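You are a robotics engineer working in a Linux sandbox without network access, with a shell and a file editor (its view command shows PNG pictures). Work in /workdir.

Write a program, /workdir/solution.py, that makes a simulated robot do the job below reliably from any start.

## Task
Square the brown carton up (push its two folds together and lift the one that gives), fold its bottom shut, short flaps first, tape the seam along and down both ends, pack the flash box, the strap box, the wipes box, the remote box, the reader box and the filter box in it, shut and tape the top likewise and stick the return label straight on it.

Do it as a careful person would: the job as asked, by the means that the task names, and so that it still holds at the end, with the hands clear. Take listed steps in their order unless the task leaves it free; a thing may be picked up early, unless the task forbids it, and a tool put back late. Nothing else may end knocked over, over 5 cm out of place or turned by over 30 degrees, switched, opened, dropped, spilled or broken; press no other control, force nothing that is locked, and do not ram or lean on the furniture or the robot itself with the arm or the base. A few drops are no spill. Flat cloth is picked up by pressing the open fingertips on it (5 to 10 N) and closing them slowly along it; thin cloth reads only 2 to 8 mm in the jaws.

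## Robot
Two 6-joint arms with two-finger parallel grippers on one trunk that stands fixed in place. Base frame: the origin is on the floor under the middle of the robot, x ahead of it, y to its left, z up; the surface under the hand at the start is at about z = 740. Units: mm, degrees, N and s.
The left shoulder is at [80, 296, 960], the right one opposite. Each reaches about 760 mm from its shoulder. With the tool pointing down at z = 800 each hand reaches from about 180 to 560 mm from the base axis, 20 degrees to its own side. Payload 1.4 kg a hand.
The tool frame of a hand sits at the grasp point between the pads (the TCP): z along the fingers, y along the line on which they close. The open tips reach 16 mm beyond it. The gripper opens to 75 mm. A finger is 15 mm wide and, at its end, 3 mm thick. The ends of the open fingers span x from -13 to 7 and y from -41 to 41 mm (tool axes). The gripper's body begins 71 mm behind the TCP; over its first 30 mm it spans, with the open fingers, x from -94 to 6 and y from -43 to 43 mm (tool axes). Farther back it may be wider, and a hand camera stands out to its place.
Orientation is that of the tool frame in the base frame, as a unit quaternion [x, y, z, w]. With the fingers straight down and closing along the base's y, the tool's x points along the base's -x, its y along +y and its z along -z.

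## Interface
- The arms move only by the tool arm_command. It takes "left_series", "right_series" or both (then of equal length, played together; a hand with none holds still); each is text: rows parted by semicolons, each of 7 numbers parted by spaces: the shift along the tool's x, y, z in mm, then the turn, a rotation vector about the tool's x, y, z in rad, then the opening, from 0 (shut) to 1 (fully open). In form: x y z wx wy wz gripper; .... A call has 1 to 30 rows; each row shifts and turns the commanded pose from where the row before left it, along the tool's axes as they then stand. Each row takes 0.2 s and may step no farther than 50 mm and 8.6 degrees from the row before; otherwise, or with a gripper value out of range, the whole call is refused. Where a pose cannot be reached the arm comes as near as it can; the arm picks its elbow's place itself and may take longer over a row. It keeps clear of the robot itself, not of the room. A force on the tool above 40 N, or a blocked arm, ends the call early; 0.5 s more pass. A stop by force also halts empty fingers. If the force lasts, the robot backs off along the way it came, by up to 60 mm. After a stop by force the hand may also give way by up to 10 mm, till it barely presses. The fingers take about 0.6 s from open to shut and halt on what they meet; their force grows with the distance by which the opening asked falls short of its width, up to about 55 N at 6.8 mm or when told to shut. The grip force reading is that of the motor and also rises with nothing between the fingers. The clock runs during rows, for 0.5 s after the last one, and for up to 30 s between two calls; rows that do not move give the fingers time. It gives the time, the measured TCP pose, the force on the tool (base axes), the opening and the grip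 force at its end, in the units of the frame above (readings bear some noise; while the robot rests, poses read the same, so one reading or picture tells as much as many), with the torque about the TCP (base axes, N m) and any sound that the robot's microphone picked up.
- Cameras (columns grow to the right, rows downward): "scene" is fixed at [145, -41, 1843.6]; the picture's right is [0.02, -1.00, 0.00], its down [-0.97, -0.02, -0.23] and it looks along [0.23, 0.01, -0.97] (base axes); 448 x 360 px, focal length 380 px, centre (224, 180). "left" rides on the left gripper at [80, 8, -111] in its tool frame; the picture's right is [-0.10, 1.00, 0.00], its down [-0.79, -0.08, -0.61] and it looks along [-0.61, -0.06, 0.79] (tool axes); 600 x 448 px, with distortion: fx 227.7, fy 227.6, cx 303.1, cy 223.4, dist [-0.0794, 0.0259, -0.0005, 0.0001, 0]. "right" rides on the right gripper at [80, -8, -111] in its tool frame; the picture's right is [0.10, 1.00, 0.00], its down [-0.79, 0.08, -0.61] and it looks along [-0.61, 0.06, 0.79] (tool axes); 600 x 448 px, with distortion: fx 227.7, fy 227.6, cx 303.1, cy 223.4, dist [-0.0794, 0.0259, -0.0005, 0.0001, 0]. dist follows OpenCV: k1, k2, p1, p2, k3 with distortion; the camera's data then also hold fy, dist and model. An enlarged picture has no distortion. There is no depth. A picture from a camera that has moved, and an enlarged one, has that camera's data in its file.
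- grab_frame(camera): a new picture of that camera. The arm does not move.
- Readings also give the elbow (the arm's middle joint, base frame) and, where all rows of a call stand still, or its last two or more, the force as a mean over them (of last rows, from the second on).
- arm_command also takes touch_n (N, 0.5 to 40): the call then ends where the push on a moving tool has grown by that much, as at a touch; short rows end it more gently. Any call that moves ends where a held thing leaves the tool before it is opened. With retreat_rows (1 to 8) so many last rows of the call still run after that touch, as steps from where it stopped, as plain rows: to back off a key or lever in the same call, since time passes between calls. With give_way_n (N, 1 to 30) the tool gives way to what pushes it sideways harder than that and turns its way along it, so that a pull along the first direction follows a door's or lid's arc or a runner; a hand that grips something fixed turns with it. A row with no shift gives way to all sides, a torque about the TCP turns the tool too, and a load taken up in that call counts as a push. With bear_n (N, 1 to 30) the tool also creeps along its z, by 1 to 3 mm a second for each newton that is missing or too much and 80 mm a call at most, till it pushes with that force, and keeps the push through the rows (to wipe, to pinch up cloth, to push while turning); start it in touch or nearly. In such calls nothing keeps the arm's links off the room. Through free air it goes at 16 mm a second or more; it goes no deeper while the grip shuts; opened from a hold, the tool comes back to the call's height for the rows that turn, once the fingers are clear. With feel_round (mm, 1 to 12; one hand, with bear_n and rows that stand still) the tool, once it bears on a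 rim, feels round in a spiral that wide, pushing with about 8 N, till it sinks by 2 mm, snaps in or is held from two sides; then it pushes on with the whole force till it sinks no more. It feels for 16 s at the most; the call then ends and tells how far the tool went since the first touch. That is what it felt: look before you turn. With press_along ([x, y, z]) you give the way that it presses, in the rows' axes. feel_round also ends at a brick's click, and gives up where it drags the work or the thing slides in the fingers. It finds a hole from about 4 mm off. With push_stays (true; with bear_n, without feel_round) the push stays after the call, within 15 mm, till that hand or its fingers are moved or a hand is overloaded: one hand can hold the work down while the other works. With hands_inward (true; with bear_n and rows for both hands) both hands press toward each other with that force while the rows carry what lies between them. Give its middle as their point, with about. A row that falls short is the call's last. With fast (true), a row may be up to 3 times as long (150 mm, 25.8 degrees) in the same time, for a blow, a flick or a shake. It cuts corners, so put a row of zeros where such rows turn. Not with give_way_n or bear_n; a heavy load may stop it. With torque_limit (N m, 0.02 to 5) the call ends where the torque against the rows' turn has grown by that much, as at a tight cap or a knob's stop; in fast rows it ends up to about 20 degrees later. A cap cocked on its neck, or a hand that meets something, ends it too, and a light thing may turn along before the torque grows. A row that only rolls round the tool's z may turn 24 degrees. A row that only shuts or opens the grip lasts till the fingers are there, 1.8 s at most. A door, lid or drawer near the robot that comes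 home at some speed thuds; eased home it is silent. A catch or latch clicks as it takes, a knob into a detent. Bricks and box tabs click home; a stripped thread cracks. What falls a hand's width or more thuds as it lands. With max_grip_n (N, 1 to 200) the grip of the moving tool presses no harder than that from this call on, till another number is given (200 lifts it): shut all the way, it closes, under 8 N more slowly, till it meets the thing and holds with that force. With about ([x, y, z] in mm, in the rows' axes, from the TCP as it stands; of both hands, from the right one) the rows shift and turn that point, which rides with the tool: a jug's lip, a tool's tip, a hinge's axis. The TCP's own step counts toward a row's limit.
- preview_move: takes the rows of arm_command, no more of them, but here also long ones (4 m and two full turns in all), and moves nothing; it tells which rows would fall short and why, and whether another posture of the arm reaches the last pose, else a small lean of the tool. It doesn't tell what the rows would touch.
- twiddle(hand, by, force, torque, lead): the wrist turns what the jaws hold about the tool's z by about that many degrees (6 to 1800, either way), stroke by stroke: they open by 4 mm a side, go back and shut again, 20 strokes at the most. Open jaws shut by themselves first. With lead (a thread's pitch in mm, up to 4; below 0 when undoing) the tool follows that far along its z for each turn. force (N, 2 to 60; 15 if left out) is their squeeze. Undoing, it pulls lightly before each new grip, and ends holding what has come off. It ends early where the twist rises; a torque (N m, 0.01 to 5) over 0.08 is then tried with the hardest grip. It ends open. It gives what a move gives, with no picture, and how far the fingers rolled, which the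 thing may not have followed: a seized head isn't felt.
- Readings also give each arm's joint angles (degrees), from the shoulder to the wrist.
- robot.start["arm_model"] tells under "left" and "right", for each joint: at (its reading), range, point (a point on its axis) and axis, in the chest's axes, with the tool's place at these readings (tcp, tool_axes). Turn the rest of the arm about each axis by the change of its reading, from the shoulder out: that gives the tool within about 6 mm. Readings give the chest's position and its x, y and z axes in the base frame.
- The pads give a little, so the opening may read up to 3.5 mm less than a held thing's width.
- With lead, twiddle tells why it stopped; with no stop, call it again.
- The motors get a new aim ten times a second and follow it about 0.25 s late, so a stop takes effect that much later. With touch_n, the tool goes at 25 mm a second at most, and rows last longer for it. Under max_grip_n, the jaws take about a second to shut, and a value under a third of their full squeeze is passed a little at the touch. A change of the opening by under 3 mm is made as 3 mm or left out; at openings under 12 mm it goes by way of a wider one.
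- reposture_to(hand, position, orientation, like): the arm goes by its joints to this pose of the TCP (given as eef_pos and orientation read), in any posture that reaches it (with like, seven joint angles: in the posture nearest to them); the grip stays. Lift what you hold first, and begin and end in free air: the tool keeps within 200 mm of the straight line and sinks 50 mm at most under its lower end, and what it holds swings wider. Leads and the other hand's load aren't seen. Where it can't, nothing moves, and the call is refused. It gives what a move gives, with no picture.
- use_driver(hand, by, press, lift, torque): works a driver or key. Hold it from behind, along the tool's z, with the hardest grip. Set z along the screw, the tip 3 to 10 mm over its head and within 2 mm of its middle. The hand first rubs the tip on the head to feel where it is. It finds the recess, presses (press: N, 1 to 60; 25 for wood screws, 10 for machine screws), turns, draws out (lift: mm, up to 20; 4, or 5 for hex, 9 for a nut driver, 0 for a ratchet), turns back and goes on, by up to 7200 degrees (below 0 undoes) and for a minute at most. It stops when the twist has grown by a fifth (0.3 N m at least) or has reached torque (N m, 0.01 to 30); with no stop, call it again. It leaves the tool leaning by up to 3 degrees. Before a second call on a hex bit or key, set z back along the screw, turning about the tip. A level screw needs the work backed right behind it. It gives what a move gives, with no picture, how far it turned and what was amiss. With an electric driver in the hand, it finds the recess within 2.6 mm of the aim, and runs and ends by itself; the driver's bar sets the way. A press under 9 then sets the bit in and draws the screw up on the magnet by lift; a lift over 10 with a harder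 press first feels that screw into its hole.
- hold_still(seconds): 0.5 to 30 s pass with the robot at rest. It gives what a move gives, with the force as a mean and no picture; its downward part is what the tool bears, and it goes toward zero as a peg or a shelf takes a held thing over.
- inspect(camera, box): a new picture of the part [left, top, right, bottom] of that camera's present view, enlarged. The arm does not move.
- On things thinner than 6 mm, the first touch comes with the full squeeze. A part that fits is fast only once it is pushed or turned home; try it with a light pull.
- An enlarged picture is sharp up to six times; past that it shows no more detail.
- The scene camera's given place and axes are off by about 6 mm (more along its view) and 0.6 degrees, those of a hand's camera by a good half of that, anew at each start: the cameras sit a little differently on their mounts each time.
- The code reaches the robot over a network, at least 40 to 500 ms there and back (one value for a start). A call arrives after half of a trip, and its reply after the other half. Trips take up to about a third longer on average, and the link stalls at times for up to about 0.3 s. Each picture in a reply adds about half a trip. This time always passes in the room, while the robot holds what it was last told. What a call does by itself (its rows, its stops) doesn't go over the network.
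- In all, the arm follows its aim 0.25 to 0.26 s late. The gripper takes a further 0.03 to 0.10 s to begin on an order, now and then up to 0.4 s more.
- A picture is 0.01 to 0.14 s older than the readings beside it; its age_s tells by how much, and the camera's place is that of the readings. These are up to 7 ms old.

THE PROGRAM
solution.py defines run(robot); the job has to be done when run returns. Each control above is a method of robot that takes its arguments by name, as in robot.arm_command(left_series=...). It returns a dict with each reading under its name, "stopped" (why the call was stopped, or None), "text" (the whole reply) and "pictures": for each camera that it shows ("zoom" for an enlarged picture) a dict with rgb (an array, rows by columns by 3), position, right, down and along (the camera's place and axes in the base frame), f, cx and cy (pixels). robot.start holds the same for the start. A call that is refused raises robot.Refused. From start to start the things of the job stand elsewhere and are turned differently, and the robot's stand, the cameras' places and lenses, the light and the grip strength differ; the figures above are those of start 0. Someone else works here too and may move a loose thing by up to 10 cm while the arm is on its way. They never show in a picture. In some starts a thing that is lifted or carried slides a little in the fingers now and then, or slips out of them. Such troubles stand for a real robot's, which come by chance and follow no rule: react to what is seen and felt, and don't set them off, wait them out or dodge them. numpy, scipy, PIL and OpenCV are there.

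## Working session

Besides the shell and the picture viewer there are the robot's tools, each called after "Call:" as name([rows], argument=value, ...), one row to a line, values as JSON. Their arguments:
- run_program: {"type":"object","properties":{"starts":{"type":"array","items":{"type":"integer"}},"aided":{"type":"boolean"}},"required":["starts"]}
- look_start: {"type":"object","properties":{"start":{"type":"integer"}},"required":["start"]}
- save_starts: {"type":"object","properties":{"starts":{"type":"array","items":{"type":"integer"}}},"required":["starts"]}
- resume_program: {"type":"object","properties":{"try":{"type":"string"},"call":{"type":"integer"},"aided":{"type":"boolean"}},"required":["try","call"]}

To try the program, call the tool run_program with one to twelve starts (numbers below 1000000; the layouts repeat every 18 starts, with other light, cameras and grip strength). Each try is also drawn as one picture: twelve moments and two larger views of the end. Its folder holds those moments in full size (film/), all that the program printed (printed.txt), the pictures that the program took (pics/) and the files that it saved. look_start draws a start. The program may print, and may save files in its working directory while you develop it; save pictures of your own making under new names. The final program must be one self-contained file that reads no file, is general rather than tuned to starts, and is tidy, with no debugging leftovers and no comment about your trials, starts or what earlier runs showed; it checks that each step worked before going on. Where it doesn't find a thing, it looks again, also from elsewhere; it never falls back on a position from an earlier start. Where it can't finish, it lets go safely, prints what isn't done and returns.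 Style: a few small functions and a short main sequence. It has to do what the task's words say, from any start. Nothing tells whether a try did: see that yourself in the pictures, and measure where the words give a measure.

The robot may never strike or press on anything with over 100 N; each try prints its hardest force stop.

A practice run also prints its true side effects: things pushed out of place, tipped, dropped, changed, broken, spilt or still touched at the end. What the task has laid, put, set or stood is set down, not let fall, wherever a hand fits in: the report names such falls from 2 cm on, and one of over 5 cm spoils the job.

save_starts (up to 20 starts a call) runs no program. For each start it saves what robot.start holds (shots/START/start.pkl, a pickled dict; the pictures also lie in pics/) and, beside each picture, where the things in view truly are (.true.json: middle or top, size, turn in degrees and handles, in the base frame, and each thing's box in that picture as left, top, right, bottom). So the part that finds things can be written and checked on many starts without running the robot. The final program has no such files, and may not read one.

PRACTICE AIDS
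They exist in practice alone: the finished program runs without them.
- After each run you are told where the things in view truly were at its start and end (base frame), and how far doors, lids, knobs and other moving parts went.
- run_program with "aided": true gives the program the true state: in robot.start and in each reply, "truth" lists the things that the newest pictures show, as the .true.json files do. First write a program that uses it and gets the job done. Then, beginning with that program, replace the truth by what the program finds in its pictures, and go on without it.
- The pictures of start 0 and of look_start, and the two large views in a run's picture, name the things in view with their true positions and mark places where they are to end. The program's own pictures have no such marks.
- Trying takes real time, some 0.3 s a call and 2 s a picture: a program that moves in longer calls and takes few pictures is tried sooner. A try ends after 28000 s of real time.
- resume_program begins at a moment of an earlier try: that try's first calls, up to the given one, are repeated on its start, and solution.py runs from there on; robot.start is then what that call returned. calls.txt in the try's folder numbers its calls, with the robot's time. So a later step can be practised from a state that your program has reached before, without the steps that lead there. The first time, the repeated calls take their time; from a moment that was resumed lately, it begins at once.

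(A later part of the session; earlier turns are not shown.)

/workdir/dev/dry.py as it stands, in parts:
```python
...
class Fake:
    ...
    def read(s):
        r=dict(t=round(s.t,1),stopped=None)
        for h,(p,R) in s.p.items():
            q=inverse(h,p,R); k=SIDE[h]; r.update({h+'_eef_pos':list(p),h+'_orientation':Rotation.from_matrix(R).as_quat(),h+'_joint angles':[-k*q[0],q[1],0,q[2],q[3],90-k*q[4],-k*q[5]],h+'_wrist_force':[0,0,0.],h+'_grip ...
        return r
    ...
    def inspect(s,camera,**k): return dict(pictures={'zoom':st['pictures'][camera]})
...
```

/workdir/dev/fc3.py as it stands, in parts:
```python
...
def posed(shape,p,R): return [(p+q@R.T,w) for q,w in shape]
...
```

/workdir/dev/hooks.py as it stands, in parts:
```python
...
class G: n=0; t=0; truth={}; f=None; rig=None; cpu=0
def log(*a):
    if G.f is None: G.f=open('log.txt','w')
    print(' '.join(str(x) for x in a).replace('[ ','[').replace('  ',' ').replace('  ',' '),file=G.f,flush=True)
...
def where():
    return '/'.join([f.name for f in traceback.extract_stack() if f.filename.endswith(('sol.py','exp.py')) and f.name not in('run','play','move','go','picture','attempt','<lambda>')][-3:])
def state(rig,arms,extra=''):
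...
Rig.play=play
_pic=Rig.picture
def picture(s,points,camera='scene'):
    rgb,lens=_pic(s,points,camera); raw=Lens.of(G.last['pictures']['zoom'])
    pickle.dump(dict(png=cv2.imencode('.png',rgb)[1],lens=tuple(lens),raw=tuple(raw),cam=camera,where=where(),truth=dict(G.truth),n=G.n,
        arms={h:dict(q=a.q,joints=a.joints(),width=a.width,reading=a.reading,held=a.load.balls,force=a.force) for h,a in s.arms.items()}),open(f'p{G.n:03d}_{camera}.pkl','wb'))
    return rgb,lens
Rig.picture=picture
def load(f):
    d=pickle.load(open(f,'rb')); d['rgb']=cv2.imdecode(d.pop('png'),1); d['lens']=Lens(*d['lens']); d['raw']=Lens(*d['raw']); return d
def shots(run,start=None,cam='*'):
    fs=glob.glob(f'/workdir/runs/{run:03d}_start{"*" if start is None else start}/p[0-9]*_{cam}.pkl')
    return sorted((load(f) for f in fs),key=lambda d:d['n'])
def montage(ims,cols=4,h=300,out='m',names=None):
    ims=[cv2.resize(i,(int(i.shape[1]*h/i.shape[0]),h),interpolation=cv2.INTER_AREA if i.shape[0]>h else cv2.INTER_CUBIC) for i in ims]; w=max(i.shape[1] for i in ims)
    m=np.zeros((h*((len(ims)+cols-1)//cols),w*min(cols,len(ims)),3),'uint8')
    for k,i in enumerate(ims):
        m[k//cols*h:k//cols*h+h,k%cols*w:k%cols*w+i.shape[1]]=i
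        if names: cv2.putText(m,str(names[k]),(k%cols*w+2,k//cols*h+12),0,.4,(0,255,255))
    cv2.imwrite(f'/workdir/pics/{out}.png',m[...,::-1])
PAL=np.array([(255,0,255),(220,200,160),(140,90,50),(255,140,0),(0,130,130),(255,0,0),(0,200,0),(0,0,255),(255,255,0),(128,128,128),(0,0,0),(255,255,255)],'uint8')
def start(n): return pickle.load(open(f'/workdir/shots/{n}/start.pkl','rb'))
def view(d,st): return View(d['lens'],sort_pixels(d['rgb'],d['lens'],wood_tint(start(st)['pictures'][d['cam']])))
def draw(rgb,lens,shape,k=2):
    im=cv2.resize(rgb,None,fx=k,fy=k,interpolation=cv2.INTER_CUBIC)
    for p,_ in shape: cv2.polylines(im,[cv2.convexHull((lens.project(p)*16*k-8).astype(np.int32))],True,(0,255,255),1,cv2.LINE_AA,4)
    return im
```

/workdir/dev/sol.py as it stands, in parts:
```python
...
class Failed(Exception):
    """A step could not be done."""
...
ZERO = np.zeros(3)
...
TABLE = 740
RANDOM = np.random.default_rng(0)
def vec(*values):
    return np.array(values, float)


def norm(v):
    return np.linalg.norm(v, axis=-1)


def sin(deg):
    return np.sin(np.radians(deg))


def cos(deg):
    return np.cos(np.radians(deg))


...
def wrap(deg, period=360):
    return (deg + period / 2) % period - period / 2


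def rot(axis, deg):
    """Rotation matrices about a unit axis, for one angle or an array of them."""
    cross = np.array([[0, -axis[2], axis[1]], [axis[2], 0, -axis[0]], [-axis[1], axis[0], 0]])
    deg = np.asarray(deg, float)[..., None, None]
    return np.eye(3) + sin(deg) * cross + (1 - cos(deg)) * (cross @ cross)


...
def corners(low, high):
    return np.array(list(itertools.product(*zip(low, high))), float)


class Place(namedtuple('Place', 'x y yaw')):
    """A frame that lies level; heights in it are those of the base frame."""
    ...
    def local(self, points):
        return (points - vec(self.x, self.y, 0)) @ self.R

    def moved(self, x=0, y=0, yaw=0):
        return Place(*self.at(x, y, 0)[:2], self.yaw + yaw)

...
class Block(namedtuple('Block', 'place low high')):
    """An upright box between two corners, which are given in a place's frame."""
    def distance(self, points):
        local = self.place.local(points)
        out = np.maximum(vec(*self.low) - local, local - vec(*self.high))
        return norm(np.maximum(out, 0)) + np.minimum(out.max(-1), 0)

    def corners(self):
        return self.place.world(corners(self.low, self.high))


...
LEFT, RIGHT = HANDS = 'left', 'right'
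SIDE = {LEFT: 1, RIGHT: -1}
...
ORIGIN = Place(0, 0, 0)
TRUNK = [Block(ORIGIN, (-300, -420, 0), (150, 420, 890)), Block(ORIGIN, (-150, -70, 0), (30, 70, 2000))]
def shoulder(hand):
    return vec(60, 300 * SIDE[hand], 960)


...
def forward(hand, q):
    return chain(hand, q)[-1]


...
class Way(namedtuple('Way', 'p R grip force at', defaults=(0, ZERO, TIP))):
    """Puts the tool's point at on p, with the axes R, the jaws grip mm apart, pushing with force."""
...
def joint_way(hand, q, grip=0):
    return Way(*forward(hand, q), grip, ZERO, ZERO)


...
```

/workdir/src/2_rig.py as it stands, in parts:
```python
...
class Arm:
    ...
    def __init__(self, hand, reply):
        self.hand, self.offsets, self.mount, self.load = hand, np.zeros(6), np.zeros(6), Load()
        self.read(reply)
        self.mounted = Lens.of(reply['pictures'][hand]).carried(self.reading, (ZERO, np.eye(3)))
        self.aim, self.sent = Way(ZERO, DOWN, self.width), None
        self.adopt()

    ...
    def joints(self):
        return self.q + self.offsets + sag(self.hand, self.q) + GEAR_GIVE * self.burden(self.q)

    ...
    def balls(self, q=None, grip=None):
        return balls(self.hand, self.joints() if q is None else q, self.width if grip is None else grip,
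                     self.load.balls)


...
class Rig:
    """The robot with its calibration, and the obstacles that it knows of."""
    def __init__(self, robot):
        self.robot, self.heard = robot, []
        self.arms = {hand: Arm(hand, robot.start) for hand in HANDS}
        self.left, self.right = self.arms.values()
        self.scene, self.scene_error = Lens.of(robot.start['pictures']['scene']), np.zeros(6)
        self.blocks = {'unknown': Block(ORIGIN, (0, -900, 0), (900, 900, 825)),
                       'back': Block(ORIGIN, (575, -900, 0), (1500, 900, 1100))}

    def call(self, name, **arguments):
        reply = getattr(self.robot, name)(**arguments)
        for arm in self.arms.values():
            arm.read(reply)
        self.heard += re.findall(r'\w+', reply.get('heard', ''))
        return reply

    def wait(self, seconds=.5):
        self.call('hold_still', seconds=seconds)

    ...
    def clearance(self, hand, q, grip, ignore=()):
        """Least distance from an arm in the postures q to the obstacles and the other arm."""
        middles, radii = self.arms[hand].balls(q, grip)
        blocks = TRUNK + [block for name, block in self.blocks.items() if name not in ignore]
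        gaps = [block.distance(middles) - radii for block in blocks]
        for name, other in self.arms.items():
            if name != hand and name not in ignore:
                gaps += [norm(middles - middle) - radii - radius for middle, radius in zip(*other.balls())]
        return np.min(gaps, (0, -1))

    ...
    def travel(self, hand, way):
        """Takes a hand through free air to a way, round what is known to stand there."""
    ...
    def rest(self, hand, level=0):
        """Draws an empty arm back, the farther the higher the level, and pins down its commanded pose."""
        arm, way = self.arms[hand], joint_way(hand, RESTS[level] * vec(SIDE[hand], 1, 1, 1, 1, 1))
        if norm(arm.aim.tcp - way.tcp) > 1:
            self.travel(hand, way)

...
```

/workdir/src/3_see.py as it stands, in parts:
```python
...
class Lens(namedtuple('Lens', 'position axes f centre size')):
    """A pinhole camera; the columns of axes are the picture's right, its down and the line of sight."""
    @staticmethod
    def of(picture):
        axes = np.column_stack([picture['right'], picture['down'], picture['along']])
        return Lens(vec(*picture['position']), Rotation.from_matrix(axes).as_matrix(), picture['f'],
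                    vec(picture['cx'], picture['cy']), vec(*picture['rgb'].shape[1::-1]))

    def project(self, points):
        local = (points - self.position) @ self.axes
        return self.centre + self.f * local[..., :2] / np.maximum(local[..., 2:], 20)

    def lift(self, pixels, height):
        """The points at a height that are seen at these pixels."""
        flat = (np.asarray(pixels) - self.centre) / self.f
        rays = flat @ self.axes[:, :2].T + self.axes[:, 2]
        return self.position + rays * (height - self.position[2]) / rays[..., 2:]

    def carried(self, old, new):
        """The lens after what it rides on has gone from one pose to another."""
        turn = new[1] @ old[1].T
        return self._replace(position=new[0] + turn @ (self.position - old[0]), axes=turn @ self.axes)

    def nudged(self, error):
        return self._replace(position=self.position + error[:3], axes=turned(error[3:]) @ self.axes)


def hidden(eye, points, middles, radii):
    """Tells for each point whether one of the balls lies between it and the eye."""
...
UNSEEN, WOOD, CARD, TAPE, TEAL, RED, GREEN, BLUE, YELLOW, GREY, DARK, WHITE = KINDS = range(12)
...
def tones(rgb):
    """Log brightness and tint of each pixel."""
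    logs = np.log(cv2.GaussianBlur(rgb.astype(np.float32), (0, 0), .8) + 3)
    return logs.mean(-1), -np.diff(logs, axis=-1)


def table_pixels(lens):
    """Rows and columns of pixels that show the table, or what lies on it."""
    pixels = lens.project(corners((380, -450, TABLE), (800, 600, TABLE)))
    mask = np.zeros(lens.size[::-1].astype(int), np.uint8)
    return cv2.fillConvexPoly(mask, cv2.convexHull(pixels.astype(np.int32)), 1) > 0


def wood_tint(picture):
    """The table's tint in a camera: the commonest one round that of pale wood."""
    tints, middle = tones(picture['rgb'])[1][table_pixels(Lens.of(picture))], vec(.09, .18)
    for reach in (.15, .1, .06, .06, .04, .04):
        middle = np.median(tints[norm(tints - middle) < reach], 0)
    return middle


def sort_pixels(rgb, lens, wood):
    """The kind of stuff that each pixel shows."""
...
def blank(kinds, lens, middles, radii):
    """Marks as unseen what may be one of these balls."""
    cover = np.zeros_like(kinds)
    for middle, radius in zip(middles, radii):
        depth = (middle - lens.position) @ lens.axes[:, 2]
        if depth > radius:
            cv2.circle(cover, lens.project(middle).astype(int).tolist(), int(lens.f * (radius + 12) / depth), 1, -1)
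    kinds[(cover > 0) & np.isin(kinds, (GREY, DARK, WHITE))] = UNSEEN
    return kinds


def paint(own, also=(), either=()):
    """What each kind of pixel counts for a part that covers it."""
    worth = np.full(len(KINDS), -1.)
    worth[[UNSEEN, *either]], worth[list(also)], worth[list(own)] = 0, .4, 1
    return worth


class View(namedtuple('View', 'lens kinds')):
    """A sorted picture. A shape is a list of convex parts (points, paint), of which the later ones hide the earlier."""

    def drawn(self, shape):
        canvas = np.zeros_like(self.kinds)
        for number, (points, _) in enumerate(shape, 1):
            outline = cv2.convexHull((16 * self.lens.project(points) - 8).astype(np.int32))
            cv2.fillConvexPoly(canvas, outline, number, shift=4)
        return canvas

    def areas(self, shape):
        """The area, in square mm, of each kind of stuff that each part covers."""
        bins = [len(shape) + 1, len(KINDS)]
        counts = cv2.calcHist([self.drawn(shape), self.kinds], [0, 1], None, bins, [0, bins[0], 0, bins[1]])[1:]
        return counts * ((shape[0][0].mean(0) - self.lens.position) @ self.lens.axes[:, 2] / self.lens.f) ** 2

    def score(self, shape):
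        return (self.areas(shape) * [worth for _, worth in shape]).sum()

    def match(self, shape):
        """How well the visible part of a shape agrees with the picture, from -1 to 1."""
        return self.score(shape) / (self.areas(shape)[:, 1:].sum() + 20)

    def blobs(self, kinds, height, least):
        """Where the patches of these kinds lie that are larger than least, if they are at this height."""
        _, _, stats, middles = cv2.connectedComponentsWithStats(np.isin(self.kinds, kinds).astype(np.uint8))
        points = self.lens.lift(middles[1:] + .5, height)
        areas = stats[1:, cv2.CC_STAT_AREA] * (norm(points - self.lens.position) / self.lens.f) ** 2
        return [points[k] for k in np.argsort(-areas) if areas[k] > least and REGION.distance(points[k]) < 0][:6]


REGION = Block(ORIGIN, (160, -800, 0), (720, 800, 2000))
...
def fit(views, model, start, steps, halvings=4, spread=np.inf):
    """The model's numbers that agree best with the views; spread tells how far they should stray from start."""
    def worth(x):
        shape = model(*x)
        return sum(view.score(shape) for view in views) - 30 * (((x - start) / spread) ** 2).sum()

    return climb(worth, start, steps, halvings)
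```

```bash
cd /workdir; python3 - <<'E'
s=open('src/2_rig.py').read()
s=s.replace('''        self.blocks = {'unknown': Block(ORIGIN, (0, -900, 0), (900, 900, 825)),
                       'back': Block(ORIGIN, (575, -900, 0), (1500, 900, 1100))}
''','''        self.wood = {}
        self.blocks = {'table': [Block(ORIGIN, (0, -900, 0), (900, 900, 825)),
                                 Block(ORIGIN, (575, -900, 0), (1500, 900, 1100))]}
''')
s=s.replace("blocks = TRUNK + [block for name, block in self.blocks.items() if name not in ignore]","blocks = TRUNK + [block for name in self.blocks if name not in ignore for block in self.blocks[name]]")
s=s.replace('''"""Draws an empty arm back, the farther the higher the level, and pins down its commanded pose."""''','''"""Draws an empty arm back, the farther the higher the level."""''')
s=s[:s.index('    def picture(')]+'''    def lens(self, camera, given=None):
        """A camera's lens as calibrated, for its whole picture or for the given uncorrected one."""
        arm = self.arms.get(camera)
        if arm:
            return (given or arm.mounted).nudged(arm.mount).carried(*arm.pose())
        return (given or self.scene).nudged(self.scene_error)

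    def picture(self, points, camera):
        """An enlarged picture of the room round these points, and its uncorrected lens."""
        lens = self.lens(camera)
        pixels = np.clip(lens.project(points), 0, lens.size)
        half = lens.size / 2 * np.clip((np.ptp(pixels, axis=0) / lens.size).max(), 1 / 7, 1)
        middle = np.clip((pixels.min(0) + pixels.max(0)) / 2, half, lens.size - half)
        shot = self.robot.inspect(camera=camera, box=[int(v) for v in (*(middle - half), *(middle + half))])
        picture = shot['pictures']['zoom']
        return picture['rgb'], Lens.of(picture, self.arms[camera].reading if camera in HANDS else None)

    def view(self, points, camera='scene', arms_too=False):
        """A sorted picture of the room round these points, taken at rest; the arms count as unseen."""
        if self.moving:
            self.wait()
        rgb, given = self.picture(points, camera)
        lens = self.lens(camera, given)
        if camera not in self.wood:
            self.wood[camera] = wood_tint(rgb, lens)
        kinds = sort_pixels(rgb, lens, self.wood[camera])
        for arm in () if arms_too else self.arms.values():
            blank(kinds, lens, *balls(arm.hand, arm.joints(), arm.width))
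        return View(lens, kinds, given)
'''
s=s.replace("Lens.of(reply['pictures'][hand]).carried(self.reading, (ZERO, np.eye(3)))","Lens.of(reply['pictures'][hand], self.reading)")
s=s.replace("self.robot, self.heard = robot, []","self.robot, self.heard, self.moving = robot, [], False")
s=s.replace("        self.heard += re","        self.moving = name == 'arm_command'\n        self.heard += re")
open('src/2_rig.py','w').write(s)

s=open('src/3_see.py').read()
s=s.replace('''    def of(picture):
        axes = np.column_stack([picture['right'], picture['down'], picture['along']])
        return Lens(vec(*picture['position']), Rotation.from_matrix(axes).as_matrix(), picture['f'],
                    vec(picture['cx'], picture['cy']), vec(*picture['rgb'].shape[1::-1]))
''','''    def of(picture, tool=None):
        """A picture's lens, in the base frame or in that of a tool with this pose."""
        axes = np.column_stack([picture['right'], picture['down'], picture['along']])
        lens = Lens(vec(*picture['position']), Rotation.from_matrix(axes).as_matrix(), picture['f'],
                    vec(picture['cx'], picture['cy']), vec(*picture['rgb'].shape[1::-1]))
        return lens.carried(-tool[0] @ tool[1], tool[1].T) if tool else lens

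    def depth(self, points):
        return (points - self.position) @ self.axes[:, 2]
''')
s=s.replace('''    def carried(self, old, new):
        """The lens after what it rides on has gone from one pose to another."""
        turn = new[1] @ old[1].T
        return self._replace(position=new[0] + turn @ (self.position - old[0]), axes=turn @ self.axes)
''','''    def carried(self, p, R):
        return self._replace(position=p + R @ self.position, axes=R @ self.axes)
''')
s=s.replace('''def wood_tint(picture):''','''def wood_tint(rgb, lens):''').replace("tones(picture['rgb'])[1][table_pixels(Lens.of(picture))]","tones(rgb)[1][table_pixels(lens)]")
s=s.replace('''    pixels = lens.project(corners((380, -450, TABLE), (800, 600, TABLE)))
    mask = np.zeros(lens.size[::-1].astype(int), np.uint8)
    return cv2.fillConvexPoly(mask, cv2.convexHull(pixels.astype(np.int32)), 1) > 0
''','''    points = lens.lift(np.indices(lens.size.astype(int)).T + .5, TABLE)
    return (lens.depth(points) > 0) & (abs(points[..., :2] - (580, 50)) < (230, 520)).all(-1)
''').replace('"""Rows and columns of pixels that show the table, or what lies on it."""','"""Tells which pixels show the middle of the table, or what lies on it."""')
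s=s.replace('''        depth = (middle - lens.position) @ lens.axes[:, 2]
        if depth > radius:
            cv2.circle(cover, lens.project(middle).astype(int).tolist(), int(lens.f * (radius + 12) / depth), 1, -1)''','''        if lens.depth(middle) > radius:
            size = lens.f * (radius / lens.depth(middle) + .012)
            cv2.circle(cover, lens.project(middle).astype(int).tolist(), int(size), 1, -1)''').replace('''(GREY, DARK, WHITE))] = UNSEEN
    return kinds''','''(GREY, DARK, WHITE))] = UNSEEN''')
s=s.replace("namedtuple('View', 'lens kinds')","namedtuple('View', 'lens kinds given')")
s=s.replace("((shape[0][0].mean(0) - self.lens.position) @ self.lens.axes[:, 2] / self.lens.f) ** 2","(self.lens.depth(shape[0][0].mean(0)) / self.lens.f) ** 2")
s=s.replace('''    def blobs(''','''    def seen(self, shape):
        """The share of a shape that is neither hidden nor outside the picture."""
        wide = self._replace(lens=self.lens._replace(f=self.lens.f / 4, centre=(self.lens.centre + 1.5 * self.lens.size) / 4))
        return min(((self.drawn(shape) > 0) & (self.kinds > 0)).sum() / (16 * (wide.drawn(shape) > 0).sum() + 1), 1)

    def marks(self, shape, pose, reach):
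        """Rows of a point on a shape's outline, the pixel near it that shows this edge, and the edge's normal."""
        canvas, rows = self.drawn(posed(shape, *pose)), []
        for points, worth in shape:
            pixels = self.lens.project(pose[0] + points @ pose[1].T)
            ring = cv2.convexHull(pixels.astype(np.float32), returnPoints=False)[:, 0]
            for a, b in zip(ring, np.roll(ring, -1)):
                count, line = int(min(norm(points[b] - points[a]) / 2.5, 6) + .5), pixels[b] - pixels[a]
                for u in (np.arange(count) + .5) / max(count, 1):
                    at, normal = points[a] + u * (points[b] - points[a]), vec(line[1], -line[0]) / (norm(line) + 1e-9)
                    pixel = self.edge(pose[0] + pose[1] @ at, normal, worth, reach, canvas)
                    rows += [] if pixel is None else [(*at, *pixel, *normal)]
        return np.array(rows)

    def edge(self, point, normal, worth, reach, canvas):
        """The pixel within reach of a point, along the normal, where a part ends against a light ground."""
        span = int(reach * self.lens.f / max(self.lens.depth(point), 60)) + 4
        pixels = self.lens.project(point) + np.arange(-span, span, .5)[:, None] * normal
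        if self.lens.depth(point) < 60 or (pixels < 0).any() or (pixels >= self.lens.size).any():
            return None
        column, row = pixels.astype(int).T
        kinds = self.kinds[row, column]
        inside, outside = worth[kinds] == 1, (worth[kinds] < 0) & (kinds != DARK) & (kinds != GREY)
        gain = np.cumsum(1. * inside - outside)
        best = np.flatnonzero(gain == gain.max())
        k = int(best.mean())
        if canvas[row[2 * span + 6], column[2 * span + 6]] or np.ptp(best) > 4 or not 5 < k < len(gain) - 6:
            return None
        clean = inside[max(k - 10, 0):k - 1].mean() > .8 and outside[k + 2:k + 12].mean() > .8
        return pixels[k] + normal / 4 if clean else None

    def blobs(''')
s=s.replace('''class View(''','''def posed(shape, p, R):
    return [(p + points @ R.T, worth) for points, worth in shape]


class View(''')
open('src/3_see.py','w').write(s)
E
cat > src/4_things.py <<'E'


# ---------------------------------------------------------------- the things of the job

NEUTRAL, COLOURED = (GREY, DARK, WHITE), (RED, GREEN, BLUE, YELLOW)
BROWN = paint([CARD, TAPE], either=[*COLOURED, DARK])
ROLLER = vec(238.5, -33.5, 0)  # in the gun's frame: x from the handle to the head, z across
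GUN_LEVEL = 769

# shape and solids are in the thing's frame; clue: kinds of pixel, the point that they show and their least area
Thing = namedtuple('Thing', 'name shape solids clue yaws match')


def drum(x, y, radius, half):
    return np.array([(x + radius * cos(a), y + radius * sin(a), z) for a in range(0, 360, 18) for z in (-half, half)])


def placed(shape, x, y, yaw):
    return posed(shape, vec(x, y, 0), rot(Z, yaw))


def box_thing(name, length, width, height, kinds):
    low, high = (-length / 2, -width / 2, 744), (length / 2, width / 2, 744 + height)
    shape = [(corners(low, high), paint(kinds, set(NEUTRAL) - set(kinds)))]
    return Thing(name + ' box', shape, [(low, high)], (kinds, (0, 0, 744 + height), 500), range(-90, 90, 15), .7)


GUN_SHAPE = [(drum(235, -32.5, 11.5, 27), paint([DARK], [TAPE, CARD, GREY])),
             (corners((-57, -9.5, -15), (70, 9.5, 15)), paint([RED])),
             (drum(131, 26, 54, 25), paint([TAPE, RED], [CARD]))]
GUN = Thing('tape gun', posed(GUN_SHAPE, GUN_LEVEL * Z, np.eye(3)),
            [((-57, -11, 0), (73, 11, 787)), ((77, -28, 0), (185, 80, 798)), ((170, -45, 0), (250, 20, 798))],
            ((TAPE,), (131, 26, 785), 500), range(-180, 180, 10), .65)
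TRAY = Thing('tray', [(np.vstack([drum(x, y, 15, 6) for x in (-150, 150) for y in (-85, 85)]) + 746 * Z,
                       paint([TEAL], [*COLOURED, *NEUTRAL]))],
             [((-165, -100, 0), (165, 100, 753))], ((TEAL,), (0, 0, 746), 2000), range(-90, 90, 20), .55)
FLAT = Thing('carton', [(corners((-127, -260, 742), (127, 110, 750)), BROWN)], [((-127, -260, 0), (127, 110, 753))],
             ((CARD,), (0, -75, 746), 3000), range(-40, 41, 20), .85)
FEEDER = Thing('label feeder', [(corners((-24, -59, 740), (84, 59, 811)), paint([DARK, GREY], [TEAL], [WHITE])),
                                (corners((-57, -38, 815), (57, 38, 815)), paint([WHITE], [GREY], [DARK]))],
               [((-57, -60, 0), (85, 60, 816))], ((WHITE,), (0, 0, 815), 1500), range(-60, 61, 20), .75)
LEAFLET = Thing('leaflet', [(np.array([(x, y, z) for x, z in ((0, 742), (134, 1005)) for y in (-210, 210)]),
                             paint([WHITE, CARD, TAPE], [GREY], [DARK])),
                            (corners((-40, -210, TABLE), (-2, 210, TABLE)), 3 * paint([], [], set(KINDS) - {WHITE}))],
                [((22 * k, -210, 0), (195, 210, 785 + 44 * k)) for k in range(6)], None, None, .3)
TOP = Thing('table', [(corners((0, -620, TABLE), (820, 620, TABLE)),
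                       paint([WOOD], [CARD, TAPE, TEAL, *COLOURED], [WHITE]))],
            [((0, -620, 0), (820, 620, TABLE)), ((520, -620, 0), (820, 620, 880))], None, None, .4)
BOXES = [box_thing('flash', 88, 52, 40, (DARK, GREY)), box_thing('strap', 90, 44, 32, (RED,)),
         box_thing('wipes', 76, 48, 28, (GREEN,)), box_thing('remote', 74, 40, 26, (BLUE,)),
         box_thing('reader', 66, 42, 22, (WHITE, GREY)), box_thing('filter', 54, 54, 20, (YELLOW,))]


def fingers(width):
    sections = (16.5, (0, 6), 2.5), (13.5, (-4.5, 7), 3.8), (-15, (-29.6, 6.3), 10.8)
    one = np.array([(x, width / 2 + y, z) for z, ends, thick in sections for x in ends for y in (0, thick)])
    return [(one * vec(1, side, 1), paint([DARK, GREY])) for side in (1, -1)]


def search(views, shape, starts):
    """The best place for a shape that is found from any of these starts."""
    def model(*x):
        return placed(shape, *x)

    def lack(x):
        return -sum(view.score(model(*x)) for view in views)

    tries = [fit(views, model, start, (12, 12, 6), 1) for start in sorted(starts, key=lack)[:4]]
    return Place(*fit(views, model, min(tries, key=lack), (4, 4, 2), 3))


def around(points, margin):
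    return corners(points.min(0) - vec(margin, margin, 0), points.max(0) + vec(margin, margin, 0))


def points_of(shape):
    return np.vstack([points for points, _ in shape])


# ---------------------------------------------------------------- calibration

Shot = namedtuple('Shot', 'camera hand q width view')  # hand: the one whose fingers are shown, if any
ERROR_SIZES = vec(5, 5, 8, .5, .5, .5, *2 * (1, 1, 1, 2.5, 2.5, 2.5), *2 * (3, 3, 3, .3, .3, .3))


class Calibration:
    """Finds the errors of the scene camera, the joints and the hands' cameras from outlines in pictures."""

    def __init__(self, shots, things, places):
        self.shots, self.shapes, self.places = shots, [thing.shape for thing in things], np.array(places)
        self.sizes = np.r_[ERROR_SIZES, np.full(self.places.size, 50)]
        self.errors, self.sightings = np.zeros(len(self.sizes)), []

    @staticmethod
    def split(errors):
        return errors[:6], dict(zip(HANDS, errors[6:18].reshape(2, 6))), dict(zip(HANDS, errors[18:30].reshape(2, 6)))

    def frames(self, errors):
        """For each shot its lens, and the poses of the things and last of the fingers."""
        scene, offsets, mounts = self.split(errors)
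        things = [(vec(x, y, 0), rot(Z, yaw)) for x, y, yaw in self.places + errors[30:].reshape(-1, 3)]
        tools = {hand: zip(*forward(hand, np.array([s.q for s in self.shots if s.hand == hand]) + offsets[hand]))
                 for hand in HANDS}
        for shot in self.shots:
            tool, lens = shot.hand and next(tools[shot.hand]), shot.view.given
            yield (lens.nudged(mounts[shot.hand]).carried(*tool) if shot.camera in HANDS else lens.nudged(scene),
                   things + [tool])

    def gather(self, reach):
        """Pairs points on the outlines with pixels; without a reach, only those of the fingers in the scene."""
        self.sightings = []
        for number, (shot, (lens, poses)) in enumerate(zip(self.shots, self.frames(self.errors))):
            view, found = shot.view._replace(lens=lens), {}
            if shot.hand and (reach or shot.camera == 'scene'):
                pose = poses[-1] if reach else self.seek_fingers(view, shot.width, *poses[-1])
                found[-1] = view.marks(fingers(shot.width), pose, .4 * (reach or 10))
            if reach and not (shot.hand and shot.camera == 'scene'):
                found.update({k: view.marks(shape, poses[k], reach) for k, shape in enumerate(self.shapes)})
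            self.sightings += [(number, body, marks) for body, marks in found.items() if len(marks) > 2]

    @staticmethod
    def seek_fingers(view, width, p, R):
        halo = [(corners((-25, side * (width / 2 - 12), -2), (18, side * (width / 2 + 16), 28)),
                 paint([], either=set(KINDS) - {DARK, GREY})) for side in (1, -1)]
        shape, shifts = halo + fingers(width), itertools.product(range(-40, 41, 4), range(-40, 41, 4), [0])
        return max((p + view.lens.axes @ shift for shift in shifts), key=lambda p: view.score(posed(shape, p, R))), R

    def misses(self, errors):
        frames, misses = list(self.frames(errors)), []
        for number, body, marks in self.sightings:
            lens, (p, R) = frames[number][0], frames[number][1][body]
            points = p + marks[:, :3] @ R.T
            misses.append(((lens.project(points) - marks[:, 3:5]) * marks[:, 5:]).sum(1) * lens.depth(points) / lens.f)
        return np.concatenate(misses)

    def solve(self):
        for reach in (0, 20, 10, 6):
            self.gather(reach)
            if len(self.sightings) < 8:
                raise Failed('the cameras do not show the fingers')
            self.errors = least_squares(lambda x: np.r_[self.misses(x) / 2.5, x / self.sizes], self.errors,
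                                        loss='cauchy', x_scale=self.sizes, max_nfev=7).x
        return np.median(abs(self.misses(self.errors)))
E
cat > src/5_bench.py <<'E'


# ---------------------------------------------------------------- looking and planning

ROOM = corners((-500, -1500, TABLE), (1500, 1500, TABLE))


class Bench(Rig):
    """The robot at the table, with the places where it has last seen the things."""

    def __init__(self, robot):
        super().__init__(robot)
        self.places = {}

    def note(self, thing, place):
        self.places[thing.name] = place
        self.blocks[thing.name] = [Block(place, *solid) for solid in thing.solids]
        return place

    def forget(self, name):
        self.blocks.pop(name, None)
        self.places.pop(name, None)

    def postures(self, hand, count=30000):
        """Random postures that hold the tool, pointing downward, over the table."""
        q = RANDOM.uniform((-75, -25, 35, -72, -72, -108), (75, 75, 155, 80, 72, 108), (count, 6))
        p, R = forward(hand, q)
        q = q[(p[:, 0] > 240) & (p[:, 2] > 820) & (p[:, 2] < 1080) & (R[:, 2, 2] < -.1)]
        return q[self.clearance(hand, q, 75) > 22]

    def outlook(self, hand, point, side):
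        """A posture in which a hand's camera sees a point from about this side, clear of the fingers."""
        q, lens = self.postures(hand), self.arms[hand].mounted
        p, R = forward(hand, q)
        eye = p + R @ lens.position
        sight = np.einsum('nij,ni->nj', R, point - eye) / norm(point - eye)[:, None]
        cost = norm(eye - point - 330 * side / norm(side)) + 600 * np.maximum(norm(sight - (-.15, 0, .99)) - .2, 0)
        return joint_way(hand, q[cost.argmin()], 75)

    def looks(self, points, near=(), free=()):
        """Ever more views of some points: as the arms stand, with the free ones drawn back, and from their cameras."""
        middle = points.mean(0)
        yield [self.view(points, camera) for camera in ('scene', *near)]
        for hand in free:
            self.rest(hand, 2)
        views = [self.view(points)]
        yield views
        for side in (-.2, 0, 1), (-.5, .5, 1), (-.5, -.5, 1):
            for hand in sorted(free, key=lambda hand: norm(shoulder(hand) - middle))[:1]:
                self.travel(hand, self.outlook(hand, middle, vec(*side)))
                views = views[:1] + [self.view(points, hand)]
                yield views

    def guesses(self, thing, view, centre=None):
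        kinds, point, least = thing.clue
        spots = [spot for spot in view.blobs(kinds, point[2], least)
                 if self.blocks['table'][0].distance(spot * (1, 1, 0) + Z) < 0]
        return [Place(*spot[:2], yaw).moved(-point[0], -point[1]) for spot in spots for yaw in thing.yaws]

    def spot(self, thing, views, starts):
        """The place of a thing if these views show it well, else None."""
        place = search(views, thing.shape, starts) if starts else None
        shape = place and placed(thing.shape, *place)
        if place and any(view.seen(shape) > .6 and view.match(shape) > thing.match for view in views):
            return place
        return None

    def find(self, thing, near=(), free=()):
        """Looks for a thing round its last place. near: hands whose cameras help; free: those that may be moved."""
        last = self.places[thing.name]
        points = points_of(placed(thing.shape, *last))
        for margin, movable in (30, ()), (130, free):
            for views in itertools.islice(self.looks(around(points, margin), near, movable), 5 if movable else 1):
                place = self.spot(thing, views, [last] + [x for view in views for x in self.guesses(thing, view)])
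                if place and (margin > 100 or norm(vec(*place[:2]) - last[:2]) < margin):
                    return self.note(thing, place)
        raise Failed(f'the {thing.name} is not to be seen')

    def survey(self):
        """Finds the table and what lies on it in the scene camera's picture. Gives the things that it shows well."""
        view = self.view(ROOM)
        table = self.note(TOP, search([view], TOP.shape, [(x, y, 0) for x in (200, 300) for y in (0, 150)]))
        starts = [table.moved(x, y, yaw) for x in (410, 450, 490) for y in range(-100, 101, 50) for yaw in (-20, 0, 20)]
        leaflet = search([view], LEAFLET.shape, starts)
        self.note(LEAFLET, leaflet if 380 < table.local(leaflet.at(0, 0, 0))[0] < 540 else table.moved(390))
        shown = []
        for thing in TRAY, FLAT, GUN, FEEDER:
            place = self.spot(thing, [view], self.guesses(thing, view))
            if place:
                shown.append(thing)
                self.note(thing, place)
        return view, shown

    def finger_postures(self, hand, backdrop, count):
        """Postures, unlike each other, in which the scene camera shows both fingertips against a light ground."""
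        light = cv2.blur(np.isin(backdrop.kinds, (WOOD, CARD, WHITE)).astype(np.float32), (15, 15)) > .9
        q, lens = self.postures(hand, 60000), backdrop.lens
        p, R = forward(hand, q)
        tips = p[:, None] + vec((0, 40, 12), (0, -40, 12)) @ R.transpose(0, 2, 1)
        column, row = np.clip(lens.project(tips), 0, lens.size - 1).astype(int).T
        sight = abs(np.einsum('nij,ni->nj', R, p - lens.position)) / norm(p - lens.position)[:, None]
        ahead = p + (R @ (-.3, 0, .95)) * (p[:, 2:] - TABLE) / np.maximum(-R[:, 2:] @ (-.3, 0, .95), .1)
        good = (light[row, column].all(0) & (np.minimum(row, column).min(0) > 10) & (sight[:, 1] < .6)
                & (sight[:, 2] < .8) & (p[:, 2] < 1000) & (REGION.distance(ahead) < -60) & (SIDE[hand] * p[:, 1] > -130))
        middles, radii = self.arms[hand].balls(q[good], 75)
        q = np.array([k for k, ends, m in zip(q[good], tips[good], middles)
                      if not hidden(lens.position, ends, m[:15], radii[:15] + 15).any()])
        if len(q) < count:
            raise Failed('the scene camera does not show the work place')
        chosen, weights = [q[0]], vec(2, 2, 1.5, 1, 1, .7)
        while len(chosen) < count:
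            chosen.append(q[np.min([norm((q - k) * weights) for k in chosen], 0).argmax()])
        return chosen

    def finger_shots(self, hand, backdrop):
        arm, shots, chosen = self.arms[hand], [], self.finger_postures(hand, backdrop, 11)
        while chosen:
            q = chosen.pop(int(np.argmin([norm(k - arm.q) for k in chosen])))
            self.travel(hand, joint_way(hand, q, 75))
            for camera, points in ('scene', arm.point() + corners((-60,) * 3, (60,) * 3)), (hand, ROOM):
                view = self.view(points, camera, arms_too=True)
                shots.append(Shot(camera, hand, arm.joints() - arm.offsets, arm.width, view))
        self.rest(hand, 2)
        return shots

    def calibrate(self):
        """Shows the fingers to the scene camera and the table to the hands' cameras, and solves for their errors."""
        for hand in HANDS:
            self.rest(hand, 2)
        backdrop, things = self.survey()
        self.blocks['unknown'] = [Block(self.places['table'], (0, -620, 0), (820, 620, 815))]
        shots = [Shot('scene', None, None, 0, self.view(around(points_of(placed(t.shape, *self.places[t.name])), 40)))
                 for t in things]
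        for attempt in range(2):
            shots += [shot for hand in HANDS for shot in self.finger_shots(hand, backdrop)]
            calibration = Calibration(shots, things, [self.places[thing.name] for thing in things])
            if calibration.solve() < 1.6:
                break
        self.scene_error, offsets, mounts = calibration.split(calibration.errors)
        for hand, arm in self.arms.items():
            arm.offsets, arm.mount = offsets[hand], mounts[hand]
            arm.aim = Way(*arm.pose(), arm.aim.grip, ZERO, ZERO)
        del self.blocks['unknown']
E
sed -i 's/def guesses(self, thing, view, centre=None)/def guesses(self, thing, view)/' src/5_bench.py
tools/build; cd dev; python3 - <<'E'
s=open('hooks.py').read()
a=s.index('_pic=Rig.picture'); b=s.index('def shots(')
s=s[:a]+'''_pic=Rig.picture
def picture(s,points,camera):
    rgb,given=_pic(s,points,camera); G.rgb=rgb; return rgb,given
Rig.picture=picture
_view=Rig.view
def view_(s,points,camera='scene',**k):
    v=_view(s,points,camera,**k)
    pickle.dump(dict(png=cv2.imencode('.png',G.rgb)[1],kinds=cv2.imencode('.png',v.kinds)[1],lens=tuple(v.lens),raw=tuple(v.given),cam=camera,where=where(),truth=dict(G.truth),n=G.n,wood=s.wood[camera],
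        arms={h:dict(q=a.q,joints=a.joints(),width=a.width,reading=a.reading,held=a.load.balls,force=a.force) for h,a in s.arms.items()}),open(f'p{G.n:04d}_{camera}.pkl','wb'))
    return v
Rig.view=view_
def load(f):
    d=pickle.load(open(f,'rb')); d['rgb']=cv2.imdecode(d.pop('png'),1); d['lens']=Lens(*d['lens']); d['raw']=Lens(*d['raw'])
    if 'kinds' in d: d['v']=View(d['lens'],cv2.imdecode(d['kinds'],0),d['raw'])
    return d
TRUE={'tray':('loan tray',90),'carton':('brown carton',90),'tape gun':('red tape gun',0),'label feeder':('return label',90)}
def true_place(name):
    k,off=TRUE.get(name,(name,90)); t=G.truth.get(k)
    return t and Place(*(t['handles'][0] if 'gun' in k else t['centre'])[:2],t['yaw']+off)
_note=Bench.note
def note(s,thing,place):
    t=true_place(thing.name); d=None if t is None else vec(place.x-t.x,place.y-t.y,wrap(place.yaw-t.yaw,180))
    log(f'@{G.n} {where()} {thing.name}',vec(*place),'' if d is None else f'off{d}'); return _note(s,thing,place)
Bench.note=note
_solve=Calibration.solve
def solve(s):
    t=time.process_time(); r=_solve(s); x=s.errors
    log('CAL %.2f'%r,len(s.sightings),len(s.misses(x)),x[:6],x[6:12],x[12:18],x[18:24],x[24:30],'cpu %.0f'%(time.process_time()-t)); return r
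Calibration.solve=solve
def save(job,name):
    job.wait(); r=job.robot; job.robot=None
    pickle.dump(dict(job=job,n=G.n,truth=G.truth,name=name),open(f's_{name}.pk','wb')); job.robot=r; log(f'=== {name} call {G.n} t={G.t} cpu {time.process_time():.0f}')
def restore(robot):
    d=pickle.load(open(open('/workdir/dev/from').read().strip(),'rb')); job=d['job']; job.robot=robot; G.n=d['n']; G.truth=d['truth']
    for a in job.arms.values(): a.read(robot.start)
    return job,d['name']
'''+s[b:]
s=s.replace("def view(d,st): return View(d['lens'],sort_pixels(d['rgb'],d['lens'],wood_tint(start(st)['pictures'][d['cam']])))\n","")
s=s.replace("'picture','attempt'","'picture','view','note','looks','<listcomp>','attempt'")
open('hooks.py','w').write(s)
E
cat > exp.py <<'E'
from hooks import *
def run(robot):
    job=Bench(robot); job.calibrate(); save(job,'cal'); job.survey()
    for t in (TRAY,FLAT,GUN,FEEDER):
        if t.name in job.places: job.find(t,free=HANDS)
    v=job.view(around(points_of(placed(TRAY.shape,*job.places['tray'])),30))
    for b in BOXES: log(b.name,job.spot(b,[v],job.guesses(b,v)),true_place(b.name))
    for t in (GUN,FEEDER):
        if t.name in job.places:
            P=points_of(placed(t.shape,*job.places[t.name])); job.travel(RIGHT,job.outlook(RIGHT,P.mean(0),vec(-.2,0,1))); v=job.view(around(P,30),RIGHT); log('hand',t.name,job.spot(t,[v],[job.places[t.name]]))
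    job.rest(RIGHT,2)
    for t in (FLAT,TRAY):
        P=points_of(placed(t.shape,*job.places[t.name])); job.travel(LEFT,job.outlook(LEFT,P.mean(0),vec(-.2,0,1))); v=job.view(around(P,30),LEFT); log('hand',t.name,job.spot(t,[v],[job.places[t.name]]))
    for b in BOXES: log('hand',b.name,job.spot(b,[v],job.guesses(b,v)))
E
sed -i 's/^    def inspect(s,camera,\*\*k): .*/    def inspect(s,camera,**k): return dict(pictures={"zoom":st["pictures"][camera]})/' dry.py; time python3 dry.py 3 2>&1 | tail -20
```

```text
@102 find tray [560.1 432.3 6. ] 
@103 find tape gun [455.5 -193.1 10.2] off[19.5 -5.1 0.2]
@104 find label feeder [593.7 -315.2 0.8] off[19.7 -5.2 0.8]
flash box Place(x=np.float64(631.7841926375388), y=np.float64(-281.8245237232275), yaw=np.float64(0.5)) Place(x=448.0, y=382.0, yaw=185.0)
strap box Place(x=np.float64(450.9374141234808), y=np.float64(467.76293532270626), yaw=np.float64(5.0)) Place(x=439.0, y=472.0, yaw=185.0)
wipes box Place(x=np.float64(666.7688694477501), y=np.float64(400.3840211829443), yaw=np.float64(6.0)) Place(x=652.0, y=401.0, yaw=185.0)
remote box Place(x=np.float64(666.1341096977474), y=np.float64(490.943353623315), yaw=np.float64(5.5)) Place(x=651.0, y=492.0, yaw=185.0)
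reader box Place(x=np.float64(622.0038505506091), y=np.float64(-326.1801800615623), yaw=np.float64(0.0)) Place(x=549.0, y=482.0, yaw=185.0)
filter box Place(x=np.float64(567.0727580315929), y=np.float64(389.0679795146319), yaw=np.float64(-86.0)) Place(x=552.0, y=392.0, yaw=185.0)
hand tape gun None
hand label feeder Place(x=np.float64(516.7190117337864), y=np.float64(-261.1535625858391), yaw=np.float64(5.25))
#114 t=117.2 rest/travel r p[ 3. -513. 968.9] e[0.1 0.1 0. ] F[0. 0. 0.] w0.0 q[-106 -8 110 69 5 1] 
Traceback (most recent call last):
  File "/workdir/dev/dry.py", line 25, in <module>
    try: exp.run(Spy(Fake()))
         ~~~~~~~^^^^^^^^^^^^^
  File "/workdir/dev/exp.py", line 13, in run
    P=points_of(placed(t.shape,*job.places[t.name])); job.travel(LEFT,job.outlook(LEFT,P.mean(0),vec(-.2,0,1))); v=job.view(around(P,30),LEFT); log('hand',t.name,job.spot(t,[v],[job.places[t.name]]))
                                ~~~~~~~~~~^^^^^^^^
KeyError: 'carton'
real	0m19.295s
user	0m19.326s
sys	0m0.745s
```

```bash
cd /workdir/dev; python3 - <<'E'
s=open('exp.py').read()
s=s.replace("job.guesses(b,v)","[g for g in job.guesses(b,v) if g.y>50]").replace("for t in (FLAT,TRAY):\n        P","for t in (FLAT,TRAY):\n        if t.name not in job.places: continue\n        P")
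s=s.replace("log(b.name,job.spot(b,[v],[g for g in job.guesses(b,v) if g.y>50]),true_place(b.name))","nt(job,b,job.spot(b,[v],[g for g in job.guesses(b,v) if g.y>50]))").replace("log('hand',t.name,job.spot(t,[v],[job.places[t.name]]))","nt(job,t,job.spot(t,[v],[job.places[t.name]]))").replace("log('hand',b.name,job.spot(b,[v],[g for g in job.guesses(b,v) if g.y>50]))","nt(job,b,job.spot(b,[v],[g for g in job.guesses(b,v) if g.y>50]))")
s+='''
def nt(job,t,p):
    if p: job.note(t,p)
    else: log('@ none',t.name)
'''
open('exp.py','w').write(s)
E
```

```text
(no output)
```

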